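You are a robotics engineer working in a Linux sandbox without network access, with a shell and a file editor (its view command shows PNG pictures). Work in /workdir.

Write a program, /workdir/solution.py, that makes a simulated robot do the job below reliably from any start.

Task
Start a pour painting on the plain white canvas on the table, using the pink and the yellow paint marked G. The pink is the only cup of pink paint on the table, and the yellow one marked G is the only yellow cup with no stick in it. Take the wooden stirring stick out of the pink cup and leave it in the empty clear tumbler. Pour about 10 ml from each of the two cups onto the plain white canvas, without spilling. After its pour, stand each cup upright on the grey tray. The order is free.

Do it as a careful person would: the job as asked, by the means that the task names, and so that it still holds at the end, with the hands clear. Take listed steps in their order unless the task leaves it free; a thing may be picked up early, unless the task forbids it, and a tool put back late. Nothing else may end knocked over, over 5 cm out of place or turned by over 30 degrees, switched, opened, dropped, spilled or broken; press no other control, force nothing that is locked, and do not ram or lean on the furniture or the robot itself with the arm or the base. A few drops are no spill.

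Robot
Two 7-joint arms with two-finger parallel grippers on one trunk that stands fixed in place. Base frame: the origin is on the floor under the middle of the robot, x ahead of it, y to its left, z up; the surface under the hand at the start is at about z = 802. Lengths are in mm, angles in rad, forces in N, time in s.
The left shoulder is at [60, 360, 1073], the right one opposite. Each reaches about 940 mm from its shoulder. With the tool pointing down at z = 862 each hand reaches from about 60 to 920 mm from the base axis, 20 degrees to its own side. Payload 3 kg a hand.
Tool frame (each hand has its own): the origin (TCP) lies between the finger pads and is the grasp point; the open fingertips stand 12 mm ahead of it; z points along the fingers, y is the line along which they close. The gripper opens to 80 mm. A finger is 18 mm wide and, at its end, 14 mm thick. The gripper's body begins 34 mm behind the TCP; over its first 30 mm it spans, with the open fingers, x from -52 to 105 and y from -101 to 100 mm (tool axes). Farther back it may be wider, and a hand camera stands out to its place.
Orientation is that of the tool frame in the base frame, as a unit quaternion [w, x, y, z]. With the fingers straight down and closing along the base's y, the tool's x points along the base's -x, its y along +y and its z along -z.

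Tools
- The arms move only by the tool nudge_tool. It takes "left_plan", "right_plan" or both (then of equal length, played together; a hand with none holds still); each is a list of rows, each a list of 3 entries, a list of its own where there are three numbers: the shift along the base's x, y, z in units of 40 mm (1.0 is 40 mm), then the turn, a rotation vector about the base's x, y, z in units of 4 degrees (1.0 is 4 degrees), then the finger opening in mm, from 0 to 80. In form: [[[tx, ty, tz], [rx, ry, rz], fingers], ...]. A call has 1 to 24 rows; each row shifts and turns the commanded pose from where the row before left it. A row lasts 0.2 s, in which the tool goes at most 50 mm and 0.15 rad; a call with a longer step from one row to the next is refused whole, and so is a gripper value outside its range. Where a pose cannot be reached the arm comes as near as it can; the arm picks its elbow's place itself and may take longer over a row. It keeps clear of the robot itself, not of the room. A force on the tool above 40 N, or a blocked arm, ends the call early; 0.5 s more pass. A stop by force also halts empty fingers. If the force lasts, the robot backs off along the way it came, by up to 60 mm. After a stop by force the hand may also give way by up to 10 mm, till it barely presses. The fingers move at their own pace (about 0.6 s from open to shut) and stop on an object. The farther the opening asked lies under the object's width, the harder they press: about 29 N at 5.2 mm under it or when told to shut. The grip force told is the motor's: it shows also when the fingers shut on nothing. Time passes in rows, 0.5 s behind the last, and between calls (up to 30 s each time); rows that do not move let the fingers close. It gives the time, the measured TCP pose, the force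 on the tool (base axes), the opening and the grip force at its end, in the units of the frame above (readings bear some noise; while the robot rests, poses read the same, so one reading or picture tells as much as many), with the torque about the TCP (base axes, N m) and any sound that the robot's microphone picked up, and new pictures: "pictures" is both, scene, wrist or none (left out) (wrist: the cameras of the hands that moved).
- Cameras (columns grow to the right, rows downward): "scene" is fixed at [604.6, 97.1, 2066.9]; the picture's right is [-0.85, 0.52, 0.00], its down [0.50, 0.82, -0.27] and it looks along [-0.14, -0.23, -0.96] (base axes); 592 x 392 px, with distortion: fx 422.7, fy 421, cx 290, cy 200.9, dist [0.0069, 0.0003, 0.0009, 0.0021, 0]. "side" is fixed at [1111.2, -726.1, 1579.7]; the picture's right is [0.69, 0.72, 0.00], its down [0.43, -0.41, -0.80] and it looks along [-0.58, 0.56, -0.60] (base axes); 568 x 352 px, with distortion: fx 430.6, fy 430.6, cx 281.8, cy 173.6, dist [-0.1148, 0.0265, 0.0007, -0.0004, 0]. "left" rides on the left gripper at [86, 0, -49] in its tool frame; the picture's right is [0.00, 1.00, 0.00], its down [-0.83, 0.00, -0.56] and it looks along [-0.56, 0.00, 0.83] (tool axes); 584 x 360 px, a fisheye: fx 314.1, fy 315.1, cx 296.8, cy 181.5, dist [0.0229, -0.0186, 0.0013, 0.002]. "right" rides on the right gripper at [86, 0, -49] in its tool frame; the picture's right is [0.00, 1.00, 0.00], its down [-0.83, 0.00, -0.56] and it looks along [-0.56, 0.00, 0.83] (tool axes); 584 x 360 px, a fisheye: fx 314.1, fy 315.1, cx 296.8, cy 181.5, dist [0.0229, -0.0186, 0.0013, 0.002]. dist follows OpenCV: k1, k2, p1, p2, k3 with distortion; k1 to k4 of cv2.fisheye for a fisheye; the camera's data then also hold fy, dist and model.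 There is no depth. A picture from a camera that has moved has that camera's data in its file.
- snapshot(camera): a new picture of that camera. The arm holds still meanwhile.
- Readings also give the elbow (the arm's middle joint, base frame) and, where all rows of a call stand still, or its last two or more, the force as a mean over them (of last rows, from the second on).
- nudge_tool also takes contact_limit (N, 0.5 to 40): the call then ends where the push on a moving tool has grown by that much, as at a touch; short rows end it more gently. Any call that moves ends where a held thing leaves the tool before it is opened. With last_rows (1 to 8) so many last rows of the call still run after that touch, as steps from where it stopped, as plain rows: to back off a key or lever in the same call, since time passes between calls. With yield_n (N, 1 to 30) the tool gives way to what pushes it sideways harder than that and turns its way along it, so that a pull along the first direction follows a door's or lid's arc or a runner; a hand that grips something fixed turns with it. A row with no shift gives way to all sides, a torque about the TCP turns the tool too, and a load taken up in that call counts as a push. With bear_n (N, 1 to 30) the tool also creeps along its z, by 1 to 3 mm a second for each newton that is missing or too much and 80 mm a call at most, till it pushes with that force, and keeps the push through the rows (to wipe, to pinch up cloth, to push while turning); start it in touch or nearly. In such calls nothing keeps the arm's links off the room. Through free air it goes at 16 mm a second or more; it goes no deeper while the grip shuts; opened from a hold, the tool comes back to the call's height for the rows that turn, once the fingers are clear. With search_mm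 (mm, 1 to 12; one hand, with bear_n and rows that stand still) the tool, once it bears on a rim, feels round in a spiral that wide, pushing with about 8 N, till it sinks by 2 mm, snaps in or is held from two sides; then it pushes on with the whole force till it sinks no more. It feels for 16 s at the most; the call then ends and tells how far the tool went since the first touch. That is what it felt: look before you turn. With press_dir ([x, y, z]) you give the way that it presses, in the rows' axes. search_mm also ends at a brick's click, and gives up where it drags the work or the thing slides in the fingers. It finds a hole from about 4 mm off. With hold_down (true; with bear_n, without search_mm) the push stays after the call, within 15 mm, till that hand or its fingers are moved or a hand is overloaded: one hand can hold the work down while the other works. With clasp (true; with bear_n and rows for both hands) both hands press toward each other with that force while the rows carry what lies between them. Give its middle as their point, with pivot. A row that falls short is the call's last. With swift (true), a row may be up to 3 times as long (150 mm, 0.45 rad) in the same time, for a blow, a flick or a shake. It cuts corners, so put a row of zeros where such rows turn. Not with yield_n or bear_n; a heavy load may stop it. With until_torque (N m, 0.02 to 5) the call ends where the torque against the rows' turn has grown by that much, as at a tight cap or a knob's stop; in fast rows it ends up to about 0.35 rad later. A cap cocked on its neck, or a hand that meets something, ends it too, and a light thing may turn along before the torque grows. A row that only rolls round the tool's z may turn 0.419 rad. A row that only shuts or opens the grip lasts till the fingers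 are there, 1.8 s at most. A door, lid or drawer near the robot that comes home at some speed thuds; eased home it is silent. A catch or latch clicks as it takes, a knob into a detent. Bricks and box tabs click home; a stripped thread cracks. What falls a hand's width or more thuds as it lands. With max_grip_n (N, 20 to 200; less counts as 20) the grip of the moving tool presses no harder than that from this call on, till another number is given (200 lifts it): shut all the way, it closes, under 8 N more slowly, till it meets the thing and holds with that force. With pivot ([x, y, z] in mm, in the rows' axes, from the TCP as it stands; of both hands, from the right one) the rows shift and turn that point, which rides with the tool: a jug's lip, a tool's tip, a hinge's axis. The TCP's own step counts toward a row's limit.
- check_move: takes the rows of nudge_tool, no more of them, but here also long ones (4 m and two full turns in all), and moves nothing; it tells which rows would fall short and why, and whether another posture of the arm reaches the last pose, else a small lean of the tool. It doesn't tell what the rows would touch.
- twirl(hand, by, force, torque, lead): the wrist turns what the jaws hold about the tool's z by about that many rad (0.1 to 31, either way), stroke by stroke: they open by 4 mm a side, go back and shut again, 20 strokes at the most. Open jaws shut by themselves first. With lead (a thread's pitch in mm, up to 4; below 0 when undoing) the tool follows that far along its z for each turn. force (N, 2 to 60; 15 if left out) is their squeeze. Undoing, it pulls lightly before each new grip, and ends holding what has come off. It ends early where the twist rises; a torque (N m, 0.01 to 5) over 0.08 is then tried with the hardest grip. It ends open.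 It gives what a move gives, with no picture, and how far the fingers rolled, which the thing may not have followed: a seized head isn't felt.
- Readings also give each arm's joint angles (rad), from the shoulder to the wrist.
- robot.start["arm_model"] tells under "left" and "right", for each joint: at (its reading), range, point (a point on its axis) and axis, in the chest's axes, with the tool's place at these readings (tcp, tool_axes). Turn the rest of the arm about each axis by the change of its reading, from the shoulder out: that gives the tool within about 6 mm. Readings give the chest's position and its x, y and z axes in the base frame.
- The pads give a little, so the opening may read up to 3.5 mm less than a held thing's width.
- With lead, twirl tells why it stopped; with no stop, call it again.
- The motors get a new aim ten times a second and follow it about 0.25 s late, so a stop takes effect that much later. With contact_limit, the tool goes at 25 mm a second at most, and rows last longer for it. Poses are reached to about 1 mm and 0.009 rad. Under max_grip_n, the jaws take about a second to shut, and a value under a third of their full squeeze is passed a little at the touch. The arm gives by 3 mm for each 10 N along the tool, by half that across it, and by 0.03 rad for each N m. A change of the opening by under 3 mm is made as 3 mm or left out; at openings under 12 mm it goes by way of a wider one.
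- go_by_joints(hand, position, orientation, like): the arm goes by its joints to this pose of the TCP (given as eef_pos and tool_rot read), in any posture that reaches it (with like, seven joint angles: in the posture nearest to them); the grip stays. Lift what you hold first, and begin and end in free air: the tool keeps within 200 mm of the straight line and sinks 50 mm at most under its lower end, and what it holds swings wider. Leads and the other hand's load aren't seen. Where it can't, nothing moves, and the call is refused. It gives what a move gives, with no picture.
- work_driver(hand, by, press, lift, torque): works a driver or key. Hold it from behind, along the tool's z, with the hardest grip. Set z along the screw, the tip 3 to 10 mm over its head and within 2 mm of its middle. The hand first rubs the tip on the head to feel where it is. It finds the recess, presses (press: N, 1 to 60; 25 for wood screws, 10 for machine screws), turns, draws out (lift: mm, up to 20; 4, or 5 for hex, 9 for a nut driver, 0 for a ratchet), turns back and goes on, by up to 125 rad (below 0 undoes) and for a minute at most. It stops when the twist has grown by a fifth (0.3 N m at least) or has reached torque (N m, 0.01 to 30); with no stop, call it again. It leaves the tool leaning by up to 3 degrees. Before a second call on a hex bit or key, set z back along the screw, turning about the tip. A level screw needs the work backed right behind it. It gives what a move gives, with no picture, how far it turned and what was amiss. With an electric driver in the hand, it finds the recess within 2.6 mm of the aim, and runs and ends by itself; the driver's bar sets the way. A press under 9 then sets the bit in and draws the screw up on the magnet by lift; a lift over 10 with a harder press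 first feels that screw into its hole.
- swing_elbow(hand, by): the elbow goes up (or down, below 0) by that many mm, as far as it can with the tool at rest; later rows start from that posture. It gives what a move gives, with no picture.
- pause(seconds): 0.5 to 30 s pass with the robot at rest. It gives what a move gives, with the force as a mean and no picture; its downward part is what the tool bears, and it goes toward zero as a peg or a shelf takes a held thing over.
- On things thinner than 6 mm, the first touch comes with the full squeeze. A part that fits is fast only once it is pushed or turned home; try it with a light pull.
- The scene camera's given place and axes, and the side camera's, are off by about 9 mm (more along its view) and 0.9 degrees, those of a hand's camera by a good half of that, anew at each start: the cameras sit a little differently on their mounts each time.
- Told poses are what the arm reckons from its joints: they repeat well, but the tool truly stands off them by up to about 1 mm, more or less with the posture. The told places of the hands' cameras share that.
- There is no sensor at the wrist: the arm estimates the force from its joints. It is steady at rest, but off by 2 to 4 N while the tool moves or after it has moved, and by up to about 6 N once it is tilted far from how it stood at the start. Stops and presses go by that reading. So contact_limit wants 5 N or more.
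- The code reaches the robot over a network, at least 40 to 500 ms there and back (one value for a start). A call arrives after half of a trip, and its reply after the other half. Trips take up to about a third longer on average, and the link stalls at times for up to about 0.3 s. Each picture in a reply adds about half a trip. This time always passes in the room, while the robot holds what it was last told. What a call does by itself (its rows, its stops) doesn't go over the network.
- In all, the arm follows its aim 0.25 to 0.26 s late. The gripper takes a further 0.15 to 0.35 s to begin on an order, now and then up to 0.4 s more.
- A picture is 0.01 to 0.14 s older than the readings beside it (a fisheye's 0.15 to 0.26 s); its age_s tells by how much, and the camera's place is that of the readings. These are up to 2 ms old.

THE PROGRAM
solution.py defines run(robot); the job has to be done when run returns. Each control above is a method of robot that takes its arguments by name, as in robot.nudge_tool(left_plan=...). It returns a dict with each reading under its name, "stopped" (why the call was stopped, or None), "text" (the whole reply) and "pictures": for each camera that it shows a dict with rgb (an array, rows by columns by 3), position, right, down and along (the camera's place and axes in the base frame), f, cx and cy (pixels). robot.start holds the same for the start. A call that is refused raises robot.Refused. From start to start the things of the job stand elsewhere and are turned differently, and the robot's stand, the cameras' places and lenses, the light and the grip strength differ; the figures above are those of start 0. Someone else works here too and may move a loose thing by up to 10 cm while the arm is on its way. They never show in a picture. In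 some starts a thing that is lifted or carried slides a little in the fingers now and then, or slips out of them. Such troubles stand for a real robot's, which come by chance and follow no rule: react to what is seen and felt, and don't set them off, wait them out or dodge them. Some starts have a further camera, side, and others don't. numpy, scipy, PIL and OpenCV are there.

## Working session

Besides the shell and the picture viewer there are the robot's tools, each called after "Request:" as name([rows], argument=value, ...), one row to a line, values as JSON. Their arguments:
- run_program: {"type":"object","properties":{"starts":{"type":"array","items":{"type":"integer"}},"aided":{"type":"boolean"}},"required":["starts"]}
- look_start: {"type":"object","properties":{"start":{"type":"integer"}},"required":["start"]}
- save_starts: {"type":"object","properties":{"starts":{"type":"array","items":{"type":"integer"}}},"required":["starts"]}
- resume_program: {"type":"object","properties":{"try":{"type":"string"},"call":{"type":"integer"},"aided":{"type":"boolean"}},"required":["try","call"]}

Start 0 reads:
clock: 0.0
left_eef_pos: [642.2, 125.2, 1127.1]
left_tool_rot: [0.0, -0.001, 1.0, 0.0]
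left_wrist_force: [0.0, 0.0, 0.0]
left_moment: [0.0, 0.0, 0.0]
left_grip_width: 79.9
left_grip_force: 0.0
left_joint angles: [0.307, 0.216, 0.086, 1.644, -0.019, 1.283, 0.398]
left_elbow: [199.0, 308.9, 1364.1]
right_eef_pos: [511.9, -371.9, 1207.1]
right_tool_rot: [0.0, 0.0, 1.0, 0.0]
right_wrist_force: [0.0, 0.0, 0.0]
right_moment: [0.0, 0.0, 0.0]
right_grip_width: 79.9
right_grip_force: 0.1
right_joint angles: [0.003, -0.342, -0.024, 2.084, -0.007, 1.4, -0.019]
right_elbow: [31.9, -362.0, 1398.0]
chest position: [-0.0, -0.0, 1073.1]
chest axes: [[1.0, 0.0, 0.0], [0.0, 1.0, 0.0], [0.0, 0.0, 1.0]]
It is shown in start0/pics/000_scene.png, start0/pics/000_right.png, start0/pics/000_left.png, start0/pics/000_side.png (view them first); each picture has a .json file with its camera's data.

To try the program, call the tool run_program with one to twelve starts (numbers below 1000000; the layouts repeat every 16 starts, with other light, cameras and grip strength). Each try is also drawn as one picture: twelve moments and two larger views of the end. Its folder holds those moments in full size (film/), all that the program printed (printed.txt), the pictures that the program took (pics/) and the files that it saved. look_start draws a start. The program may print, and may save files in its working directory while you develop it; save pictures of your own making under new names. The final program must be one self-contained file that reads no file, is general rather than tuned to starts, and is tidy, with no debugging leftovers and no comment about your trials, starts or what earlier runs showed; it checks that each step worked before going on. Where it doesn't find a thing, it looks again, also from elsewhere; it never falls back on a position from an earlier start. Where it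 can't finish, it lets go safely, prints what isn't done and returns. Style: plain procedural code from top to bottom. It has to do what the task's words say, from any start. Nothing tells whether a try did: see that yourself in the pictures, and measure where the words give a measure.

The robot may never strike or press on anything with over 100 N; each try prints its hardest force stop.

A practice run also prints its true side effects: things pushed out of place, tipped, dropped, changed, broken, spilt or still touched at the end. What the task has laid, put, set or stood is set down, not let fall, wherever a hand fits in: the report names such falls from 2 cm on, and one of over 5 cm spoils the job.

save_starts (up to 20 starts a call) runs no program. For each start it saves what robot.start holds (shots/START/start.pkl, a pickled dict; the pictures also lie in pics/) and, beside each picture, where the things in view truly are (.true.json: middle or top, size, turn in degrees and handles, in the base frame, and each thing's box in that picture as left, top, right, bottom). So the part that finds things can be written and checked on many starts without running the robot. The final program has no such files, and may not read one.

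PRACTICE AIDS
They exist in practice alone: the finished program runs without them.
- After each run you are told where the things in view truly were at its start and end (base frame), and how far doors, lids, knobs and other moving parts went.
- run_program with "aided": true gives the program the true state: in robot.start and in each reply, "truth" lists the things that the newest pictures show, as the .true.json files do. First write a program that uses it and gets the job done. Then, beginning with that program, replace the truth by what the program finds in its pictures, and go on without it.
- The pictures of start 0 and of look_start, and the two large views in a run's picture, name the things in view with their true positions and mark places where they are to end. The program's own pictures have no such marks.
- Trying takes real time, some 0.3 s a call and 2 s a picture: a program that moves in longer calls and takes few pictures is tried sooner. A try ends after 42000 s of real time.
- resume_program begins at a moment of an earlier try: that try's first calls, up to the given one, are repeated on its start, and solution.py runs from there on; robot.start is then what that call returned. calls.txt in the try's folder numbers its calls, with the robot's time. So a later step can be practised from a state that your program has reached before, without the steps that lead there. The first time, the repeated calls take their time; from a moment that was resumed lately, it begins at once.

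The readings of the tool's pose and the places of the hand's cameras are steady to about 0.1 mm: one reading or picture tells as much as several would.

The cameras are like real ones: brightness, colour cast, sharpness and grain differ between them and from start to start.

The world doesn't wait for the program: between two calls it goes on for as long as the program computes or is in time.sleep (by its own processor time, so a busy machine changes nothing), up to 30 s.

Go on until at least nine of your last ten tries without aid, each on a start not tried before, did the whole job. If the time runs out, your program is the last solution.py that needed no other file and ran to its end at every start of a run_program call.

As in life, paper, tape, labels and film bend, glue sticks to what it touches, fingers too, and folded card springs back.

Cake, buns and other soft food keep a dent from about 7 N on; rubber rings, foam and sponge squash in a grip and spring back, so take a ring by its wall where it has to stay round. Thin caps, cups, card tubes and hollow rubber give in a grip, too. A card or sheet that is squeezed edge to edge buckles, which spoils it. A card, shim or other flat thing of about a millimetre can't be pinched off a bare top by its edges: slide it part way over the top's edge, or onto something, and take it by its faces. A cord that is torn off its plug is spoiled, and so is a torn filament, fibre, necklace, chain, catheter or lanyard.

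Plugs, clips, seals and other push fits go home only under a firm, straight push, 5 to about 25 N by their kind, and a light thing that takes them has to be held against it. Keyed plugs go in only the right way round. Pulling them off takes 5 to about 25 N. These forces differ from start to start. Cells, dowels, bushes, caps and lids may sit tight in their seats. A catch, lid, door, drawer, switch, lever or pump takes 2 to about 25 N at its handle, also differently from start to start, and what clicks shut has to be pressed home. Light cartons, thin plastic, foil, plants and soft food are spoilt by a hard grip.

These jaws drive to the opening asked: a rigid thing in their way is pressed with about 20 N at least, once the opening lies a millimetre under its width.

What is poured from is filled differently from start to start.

```bash
cd /workdir && ls -laR . | head -50 && cat start0/pics/*.json; nproc; free -g; python3 -c "import cv2, scipy, numpy; print(cv2.__version__, scipy.__version__, numpy.__version__)"
```

```text
.:
total 16
drwxr-xr-x  4 agent agent 4096 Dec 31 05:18 .
drwxr-xr-x 22 root  root  4096 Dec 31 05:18 ..
drwxr-xr-x  2 agent agent 4096 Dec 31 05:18 pics
drwxr-xr-x  3 agent agent 4096 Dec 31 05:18 start0

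./pics:
total 8
drwxr-xr-x 2 agent agent 4096 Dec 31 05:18 .
drwxr-xr-x 4 agent agent 4096 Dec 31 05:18 ..

./start0:
total 12
drwxr-xr-x 3 agent agent 4096 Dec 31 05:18 .
drwxr-xr-x 4 agent agent 4096 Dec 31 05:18 ..
drwxr-xr-x 2 agent agent 4096 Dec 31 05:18 pics

./start0/pics:
total 1384
drwxr-xr-x 2 agent agent   4096 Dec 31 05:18 .
drwxr-xr-x 3 agent agent   4096 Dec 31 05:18 ..
-rw-r--r-- 1 agent agent    268 Jan  1  1970 000_left.json
-rw-r--r-- 1 agent agent 339085 Jan  1  1970 000_left.png
-rw-r--r-- 1 agent agent    269 Jan  1  1970 000_right.json
-rw-r--r-- 1 agent agent 342125 Jan  1  1970 000_right.png
-rw-r--r-- 1 agent agent    272 Jan  1  1970 000_scene.json
-rw-r--r-- 1 agent agent 375756 Jan  1  1970 000_scene.png
-rw-r--r-- 1 agent agent    276 Jan  1  1970 000_side.json
-rw-r--r-- 1 agent agent 327865 Jan  1  1970 000_side.png
{"position": [555.7, 125.0, 1176.2], "right": [-0.0017, 1.0, 0.0001], "down": [0.8267, 0.0013, 0.5626], "along": [0.5626, 0.0011, -0.8268], "f": 314.1, "cx": 296.8, "cy": 181.5, "fy": 315.1, "dist": [0.0229, -0.0186, 0.0013, 0.002], "model": "fisheye", "age_s": 0.226}{"position": [426.7, -371.5, 1255.6], "right": [-0.0004, 1.0, 0.0009], "down": [0.8265, -0.0001, 0.5628], "along": [0.5628, 0.001, -0.8265], "f": 314.1, "cx": 296.8, "cy": 181.5, "fy": 315.1, "dist": [0.0229, -0.0186, 0.0013, 0.002], "model": "fisheye", "age_s": 0.218}{"position": [604.6, 97.1, 2066.9], "right": [-0.8543, 0.5198, 0.0], "down": [0.5007, 0.8228, -0.2688], "along": [-0.1397, -0.2296, -0.9632], "f": 422.7, "cx": 290.0, "cy": 200.9, "fy": 421.0, "dist": [0.0069, 0.0003, 0.0009, 0.0021, 0], "model": "radial", "age_s": 0.081}{"position": [1111.2, -726.1, 1579.7], "right": [0.6927, 0.7212, 0.0], "down": [0.4297, -0.4127, -0.8032], "along": [-0.5792, 0.5564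, -0.5958], "f": 430.6, "cx": 281.8, "cy": 173.6, "fy": 430.6, "dist": [-0.1148, 0.0265, 0.0007, -0.0004, 0], "model": "radial", "age_s": 0.094}2
               total        used        free      shared  buff/cache   available
Mem:               3           0           3           0           0           3
Swap:              0           0           0
4.12.0 1.16.1 2.3.5
```

View /workdir/start0/pics/000_scene.png

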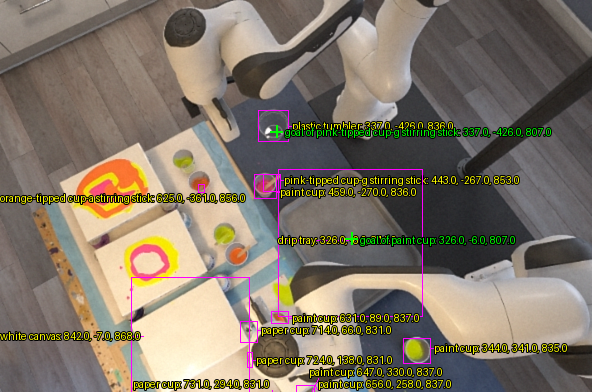

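View /workdir/start0/pics/000_right.png

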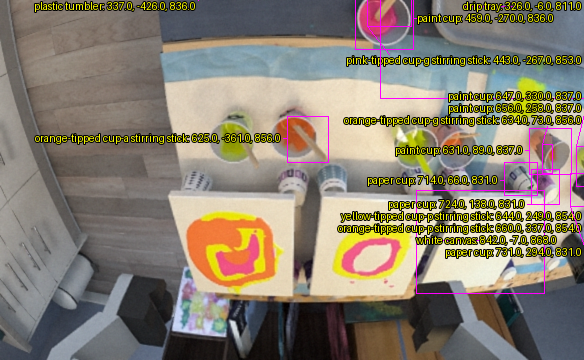

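View /workdir/start0/pics/000_left.png

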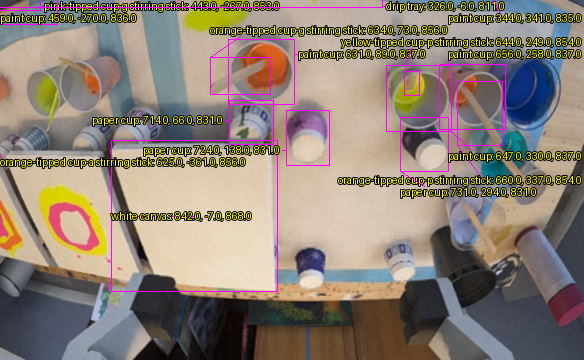

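View /workdir/start0/pics/000_side.png

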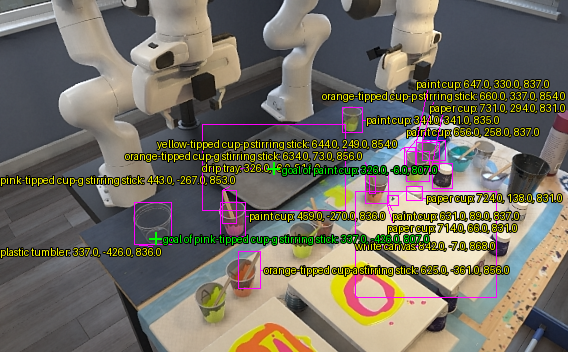

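Request:
save_starts(starts=[0,1,2,3,4,5,6,7,8,9,10,11,12,13,14,15,16,17,18,19])

```text
shots/0: start.pkl, pics/000_scene.true.json, pics/000_right.true.json, pics/000_left.true.json, pics/000_side.true.json
shots/1: start.pkl, pics/000_scene.true.json, pics/000_right.true.json, pics/000_left.true.json, pics/000_side.true.json
shots/2: start.pkl, pics/000_scene.true.json, pics/000_right.true.json, pics/000_left.true.json, pics/000_side.true.json
shots/3: start.pkl, pics/000_scene.true.json, pics/000_right.true.json, pics/000_left.true.json, pics/000_side.true.json
shots/4: start.pkl, pics/000_scene.true.json, pics/000_right.true.json, pics/000_left.true.json, pics/000_side.true.json
shots/5: start.pkl, pics/000_scene.true.json, pics/000_right.true.json, pics/000_left.true.json, pics/000_side.true.json
shots/6: start.pkl, pics/000_scene.true.json, pics/000_right.true.json, pics/000_left.true.json, pics/000_side.true.json
shots/7: start.pkl, pics/000_scene.true.json, pics/000_right.true.json, pics/000_left.true.json, pics/000_side.true.json
shots/8: start.pkl, pics/000_scene.true.json, pics/000_right.true.json, pics/000_left.true.json, pics/000_side.true.json
shots/9: start.pkl, pics/000_scene.true.json, pics/000_right.true.json, pics/000_left.true.json, pics/000_side.true.json
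shots/10: start.pkl, pics/000_scene.true.json, pics/000_right.true.json, pics/000_left.true.json, pics/000_side.true.json
shots/11: start.pkl, pics/000_scene.true.json, pics/000_right.true.json, pics/000_left.true.json, pics/000_side.true.json
shots/12: start.pkl, pics/000_scene.true.json, pics/000_right.true.json, pics/000_left.true.json, pics/000_side.true.json
shots/13: start.pkl, pics/000_scene.true.json, pics/000_right.true.json, pics/000_left.true.json, pics/000_side.true.json
shots/14: start.pkl, pics/000_scene.true.json, pics/000_right.true.json, pics/000_left.true.json, pics/000_side.true.json
shots/15: start.pkl, pics/000_scene.true.json, pics/000_right.true.json, pics/000_left.true.json, pics/000_side.true.json
shots/16: start.pkl, pics/000_scene.true.json, pics/000_right.true.json, pics/000_left.true.json, pics/000_side.true.json
shots/17: start.pkl, pics/000_scene.true.json, pics/000_right.true.json, pics/000_left.true.json, pics/000_side.true.json
shots/18: start.pkl, pics/000_scene.true.json, pics/000_right.true.json, pics/000_left.true.json, pics/000_side.true.json
shots/19: start.pkl, pics/000_scene.true.json, pics/000_right.true.json, pics/000_left.true.json, pics/000_side.true.json
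```

```bash
cd /workdir && ls shots/0 shots/0/pics && cat shots/0/pics/000_scene.true.json; echo; cat shots/0/pics/000_side.true.json; python3 -c "
import pickle
s=pickle.load(open('shots/0/start.pkl','rb'))
for k,v in s.items():
    if k!='pictures': print(k, repr(v))
for k,v in s['pictures'].items(): print(k, {a:(b if a!='rgb' else b.shape) for a,b in v.items()})
"
```

```text
shots/0:
pics
start.pkl

shots/0/pics:
000_left.json
000_left.png
000_left.true.json
000_right.json
000_right.png
000_right.true.json
000_scene.json
000_scene.png
000_scene.true.json
000_side.json
000_side.png
000_side.true.json
{"time_s": 0.0, "things": [{"name": "pink-tipped cup-g stirring stick", "centre": [443.0, -267.0, 853.0], "size": [112.0, 9.0, 2.0], "yaw": -12.0, "tilt": 124, "foot_top_z": [805.0, 900.0], "box": [263, 174, 280, 191]}, {"name": "plastic tumbler", "centre": [337.0, -426.0, 836.0], "size": [91.0, 89.0, 73.0], "yaw": 18.0, "tilt": 0, "foot_top_z": [800.0, 873.0], "box": [258, 110, 288, 141]}, {"name": "paint cup", "centre": [459.0, -270.0, 836.0], "size": [62.0, 61.0, 70.0], "yaw": -90.0, "tilt": 3, "foot_top_z": [799.0, 873.0], "box": [254, 174, 276, 198]}, {"name": "white canvas", "centre": [842.0, -7.0, 868.0], "size": [203.0, 254.0, 17.0], "yaw": -91.0, "tilt": 0, "foot_top_z": [859.0, 876.0], "box": [131, 277, 249, 396]}, {"name": "drip tray", "centre": [326.0, -6.0, 811.0], "size": [380.0, 300.0, 22.0], "yaw": -87.0, "tilt": 0, "foot_top_z": [800.0, 822.0], "box": [278, 169, 422, 316]}, {"name": "paint cup", "centre": [344.0, 341.0, 835.0], "size": [62.0, 61.0, 70.0], "yaw": -45.0, "tilt": 0, "foot_top_z": [800.0, 870.0], "box": [403, 338, 430, 363]}, {"name": "orange-tipped cup-g stirring stick", "centre": [634.0, 73.0, 856.0], "size": [112.0, 9.0, 2.0], "yaw": 99.0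, "tilt": 119, "foot_top_z": [806.0, 905.0]}, {"name": "paint cup", "centre": [631.0, 89.0, 837.0], "size": [62.0, 61.0, 70.0], "yaw": -90.0, "tilt": 0, "foot_top_z": [802.0, 872.0], "box": [271, 311, 288, 323]}, {"name": "yellow-tipped cup-p stirring stick", "centre": [644.0, 249.0, 854.0], "size": [112.0, 9.0, 2.0], "yaw": 36.0, "tilt": 122, "foot_top_z": [806.0, 902.0]}, {"name": "paper cup", "centre": [724.0, 138.0, 831.0], "size": [56.0, 53.0, 57.0], "yaw": -58.0, "tilt": 0, "foot_top_z": [802.0, 859.0], "box": [247, 352, 252, 367]}, {"name": "paper cup", "centre": [714.0, 66.0, 831.0], "size": [56.0, 53.0, 57.0], "yaw": -82.0, "tilt": 0, "foot_top_z": [802.0, 859.0], "box": [240, 321, 257, 342]}, {"name": "paint cup", "centre": [656.0, 258.0, 837.0], "size": [62.0, 61.0, 70.0], "yaw": -90.0, "tilt": 0, "foot_top_z": [802.0, 872.0], "box": [296, 385, 314, 401]}, {"name": "orange-tipped cup-p stirring stick", "centre": [660.0, 337.0, 854.0], "size": [112.0, 9.0, 2.0], "yaw": -150.0, "tilt": 122, "foot_top_z": [806.0, 902.0]}, {"name": "paper cup", "centre": [731.0, 294.0, 831.0], "size": [56.0, 53.0, 57.0], "yaw": -70.0, "tilt": 0, "foot_top_z": [802.0, 859.0], "box": [276, 399, 291, 403]}, {"name": "paint cup", "centre": [647.0, 330.0, 837.0], "size": [62.0, 61.0, 70.0], "yaw": -90.0, "tilt": 0, "foot_top_z": [802.0, 872.0], "box": [309, 397, 328, 403]}, {"name": "orange-tipped cup-a stirring stick", "centre": [625.0, -361.0, 856.0], "size": [112.0, 9.0, 2.0], "yaw": -108.0, "tilt": 119, "foot_top_z": [806.0, 905.0], "box": [198, 184, 204, 192]}]}
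{"time_s": 0.0, "things": [{"name": "pink-tipped cup-g stirring stick", "centre": [443.0, -267.0, 853.0], "size": [112.0, 9.0, 2.0], "yaw": -12.0, "tilt": 124, "foot_top_z": [805.0, 900.0], "box": [222, 190, 236, 223]}, {"name": "plastic tumbler", "centre": [337.0, -426.0, 836.0], "size": [91.0, 89.0, 73.0], "yaw": 18.0, "tilt": 0, "foot_top_z": [800.0, 873.0], "box": [134, 202, 171, 244]}, {"name": "paint cup", "centre": [459.0, -270.0, 836.0], "size": [62.0, 61.0, 70.0], "yaw": -90.0, "tilt": 3, "foot_top_z": [799.0, 873.0], "box": [220, 202, 245, 236]}, {"name": "white canvas", "centre": [842.0, -7.0, 868.0], "size": [203.0, 254.0, 17.0], "yaw": -91.0, "tilt": 0, "foot_top_z": [859.0, 876.0], "box": [355, 191, 496, 297]}, {"name": "drip tray", "centre": [326.0, -6.0, 811.0], "size": [380.0, 300.0, 22.0], "yaw": -87.0, "tilt": 0, "foot_top_z": [800.0, 822.0], "box": [202, 124, 345, 210]}, {"name": "paint cup", "centre": [344.0, 341.0, 835.0], "size": [62.0, 61.0, 70.0], "yaw": -45.0, "tilt": 0, "foot_top_z": [800.0, 870.0], "box": [342, 107, 362, 132]}, {"name": "orange-tipped cup-g stirring stick", "centre": [634.0, 73.0, 856.0], "size": [112.0, 9.0, 2.0], "yaw": 99.0, "tilt": 119, "foot_top_z": [806.0, 905.0], "box": [369, 176, 375, 193]}, {"name": "paint cup", "centre": [631.0, 89.0, 837.0], "size": [62.0, 61.0, 70.0], "yaw": -90.0, "tilt": 0, "foot_top_z": [802.0, 872.0], "box": [365, 172, 388, 203]}, {"name": "yellow-tipped cup-p stirring stick", "centre": [644.0, 249.0, 854.0], "size": [112.0, 9.0, 2.0], "yaw": 36.0, "tilt": 122, "foot_top_z": [806.0, 902.0], "box": [404, 147, 415, 168]}, {"name": "paper cup", "centre": [724.0, 138.0, 831.0], "size": [56.0, 53.0, 57.0], "yaw": -58.0, "tilt": 0, "foot_top_z": [802.0, 859.0], "box": [406, 186, 422, 200]}, {"name":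 "paper cup", "centre": [714.0, 66.0, 831.0], "size": [56.0, 53.0, 57.0], "yaw": -82.0, "tilt": 0, "foot_top_z": [802.0, 859.0], "box": [387, 195, 398, 205]}, {"name": "paint cup", "centre": [656.0, 258.0, 837.0], "size": [62.0, 61.0, 70.0], "yaw": -90.0, "tilt": 0, "foot_top_z": [802.0, 872.0], "box": [406, 151, 429, 181]}, {"name": "orange-tipped cup-p stirring stick", "centre": [660.0, 337.0, 854.0], "size": [112.0, 9.0, 2.0], "yaw": -150.0, "tilt": 122, "foot_top_z": [806.0, 902.0], "box": [422, 140, 445, 160]}, {"name": "paper cup", "centre": [731.0, 294.0, 831.0], "size": [56.0, 53.0, 57.0], "yaw": -70.0, "tilt": 0, "foot_top_z": [802.0, 859.0], "box": [432, 163, 452, 188]}, {"name": "paint cup", "centre": [647.0, 330.0, 837.0], "size": [62.0, 61.0, 70.0], "yaw": -90.0, "tilt": 0, "foot_top_z": [802.0, 872.0], "box": [416, 142, 439, 169]}, {"name": "orange-tipped cup-a stirring stick", "centre": [625.0, -361.0, 856.0], "size": [112.0, 9.0, 2.0], "yaw": -108.0, "tilt": 119, "foot_top_z": [806.0, 905.0], "box": [238, 251, 260, 288]}]}stopped None
text 'clock: 0.0\nleft_eef_pos: [642.2, 125.2, 1127.1]\nleft_tool_rot: [0.0, -0.001, 1.0, 0.0]\nleft_wrist_force: [0.0, 0.0, 0.0]\nleft_moment: [0.0, 0.0, 0.0]\nleft_grip_width: 79.9\nleft_grip_force: 0.0\nleft_joint angles: [0.307, 0.216, 0.086, 1.644, -0.019, 1.283, 0.398]\nleft_elbow: [199.0, 308.9, 1364.1]\nright_eef_pos: [511.9, -371.9, 1207.1]\nright_tool_rot: [0.0, 0.0, 1.0, 0.0]\nright_wrist_force: [0.0, 0.0, 0.0]\nright_moment: [0.0, 0.0, 0.0]\nright_grip_width: 79.9\nright_grip_force: 0.1\nright_joint angles: [0.003, -0.342, -0.024, 2.084, -0.007, 1.4, -0.019]\nright_elbow: [31.9, -362.0, 1398.0]\nchest position: [-0.0, -0.0, 1073.1]\nchest axes: [[1.0, 0.0, 0.0], [0.0, 1.0, 0.0], [0.0, 0.0, 1.0]]'
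clock 0.0
left_eef_pos [642.2, 125.2, 1127.1]
left_tool_rot [0.0, -0.001, 1.0, 0.0]
left_wrist_force [0.0, 0.0, 0.0]
left_moment [0.0, 0.0, 0.0]
left_grip_width 79.9
left_grip_force 0.0
left_joint angles [0.307, 0.216, 0.086, 1.644, -0.019, 1.283, 0.398]
left_elbow [199.0, 308.9, 1364.1]
right_eef_pos [511.9, -371.9, 1207.1]
right_tool_rot [0.0, 0.0, 1.0, 0.0]
right_wrist_force [0.0, 0.0, 0.0]
right_moment [0.0, 0.0, 0.0]
right_grip_width 79.9
right_grip_force 0.1
right_joint angles [0.003, -0.342, -0.024, 2.084, -0.007, 1.4, -0.019]
right_elbow [31.9, -362.0, 1398.0]
chest position [-0.0, -0.0, 1073.1]
chest axes [[1.0, 0.0, 0.0], [0.0, 1.0, 0.0], [0.0, 0.0, 1.0]]
arm_model {'left': {'at': [0.30631, 0.21607, 0.08604, 1.64375, -0.0192, 1.28247, 0.39724], 'range': [[-2.86234, 2.86234], [-1.72788, 1.72788], [-2.86234, 2.86234], [0.10472, 3.03687], [-2.86234, 2.86234], [-0.57596, 3.12414], [-3.64774, 2.07694]], 'point': [[60.0, 360.0, 0.0], [60.0, 360.0, 0.0], [124.6, 339.6, 308.6], [199.0, 308.6, 291.0], [561.0, 159.1, 261.0], [561.0, 159.1, 261.0], [642.2, 125.2, 154.0]], 'axis': [[0.0, 0.0, -1.0], [0.3016, 0.9534, 0.0], [-0.2045, 0.0647, -0.9767], [0.3804, 0.9246, -0.0184], [-0.8846, 0.3696, 0.2842], [0.3855, 0.9227, 0.0], [-0.0001, 0.0001, 1.0]], 'slides': [False, False, False, False, False, False, False], 'tcp': [642.2, 125.1, 54.0], 'tool_axes': [[-1.0, -0.0014, -0.0001], [-0.0014, 1.0, -0.0001], [0.0001, -0.0001, -1.0]]}, 'right': {'at': [0.00279, -0.34226, -0.02496, 2.0848, -0.00768, 1.39888, -0.01955], 'range': [[-2.86234, 2.86234], [-1.72788, 1.72788], [-2.86234, 2.86234], [0.10472, 3.03687], [-2.86234, 2.86234], [-0.57596, 3.12414], [-3.64774, 2.07694]], 'point': [[60.0, -360.0, 0.0], [60.0, -360.0, 0.0], [-46.1, -360.3, 297.7], [31.6, -362.1, 325.3], [424.0, -370.4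, 341.0], [424.0, -370.4, 341.0], [512.0, -372.0, 234.0]], 'axis': [[0.0, 0.0, 1.0], [-0.0028, 1.0, 0.0], [-0.3357, -0.001, 0.942], [0.0207, 0.9998, 0.0084], [0.9851, -0.019, -0.1709], [0.0194, 0.9998, 0.0007], [0.0002, 0.0007, -1.0]], 'slides': [False, False, False, False, False, False, False], 'tcp': [512.0, -371.9, 134.0], 'tool_axes': [[-1.0, -0.0002, -0.0002], [-0.0002, 1.0, 0.0007], [0.0002, 0.0007, -1.0]]}}
scene {'position': array([ 604.6,   97.1, 2066.9]), 'right': array([-0.8543,  0.5198,  0.    ]), 'down': array([ 0.5007,  0.8228, -0.2688]), 'along': array([-0.1397, -0.2296, -0.9632]), 'f': 422.7, 'cx': 290.0, 'cy': 200.9, 'fy': 421.0, 'dist': array([0.0069, 0.0003, 0.0009, 0.0021, 0.    ]), 'model': 'radial', 'age_s': 0.081, 'rgb': (392, 592, 3)}
right {'position': array([ 426.7, -371.5, 1255.6]), 'right': array([-4.e-04,  1.e+00,  9.e-04]), 'down': array([ 8.265e-01, -1.000e-04,  5.628e-01]), 'along': array([ 0.5628,  0.001 , -0.8265]), 'f': 314.1, 'cx': 296.8, 'cy': 181.5, 'fy': 315.1, 'dist': array([ 0.0229, -0.0186,  0.0013,  0.002 ]), 'model': 'fisheye', 'age_s': 0.218, 'rgb': (360, 584, 3)}
left {'position': array([ 555.7,  125. , 1176.2]), 'right': array([-1.7e-03,  1.0e+00,  1.0e-04]), 'down': array([0.8267, 0.0013, 0.5626]), 'along': array([ 0.5626,  0.0011, -0.8268]), 'f': 314.1, 'cx': 296.8, 'cy': 181.5, 'fy': 315.1, 'dist': array([ 0.0229, -0.0186,  0.0013,  0.002 ]), 'model': 'fisheye', 'age_s': 0.226, 'rgb': (360, 584, 3)}
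side {'position': array([1111.2, -726.1, 1579.7]), 'right': array([0.6927, 0.7212, 0.    ]), 'down': array([ 0.4297, -0.4127, -0.8032]), 'along': array([-0.5792,  0.5564, -0.5958]), 'f': 430.6, 'cx': 281.8, 'cy': 173.6, 'fy': 430.6, 'dist': array([-0.1148,  0.0265,  0.0007, -0.0004,  0.    ]), 'model': 'radial', 'age_s': 0.094, 'rgb': (352, 568, 3)}
```

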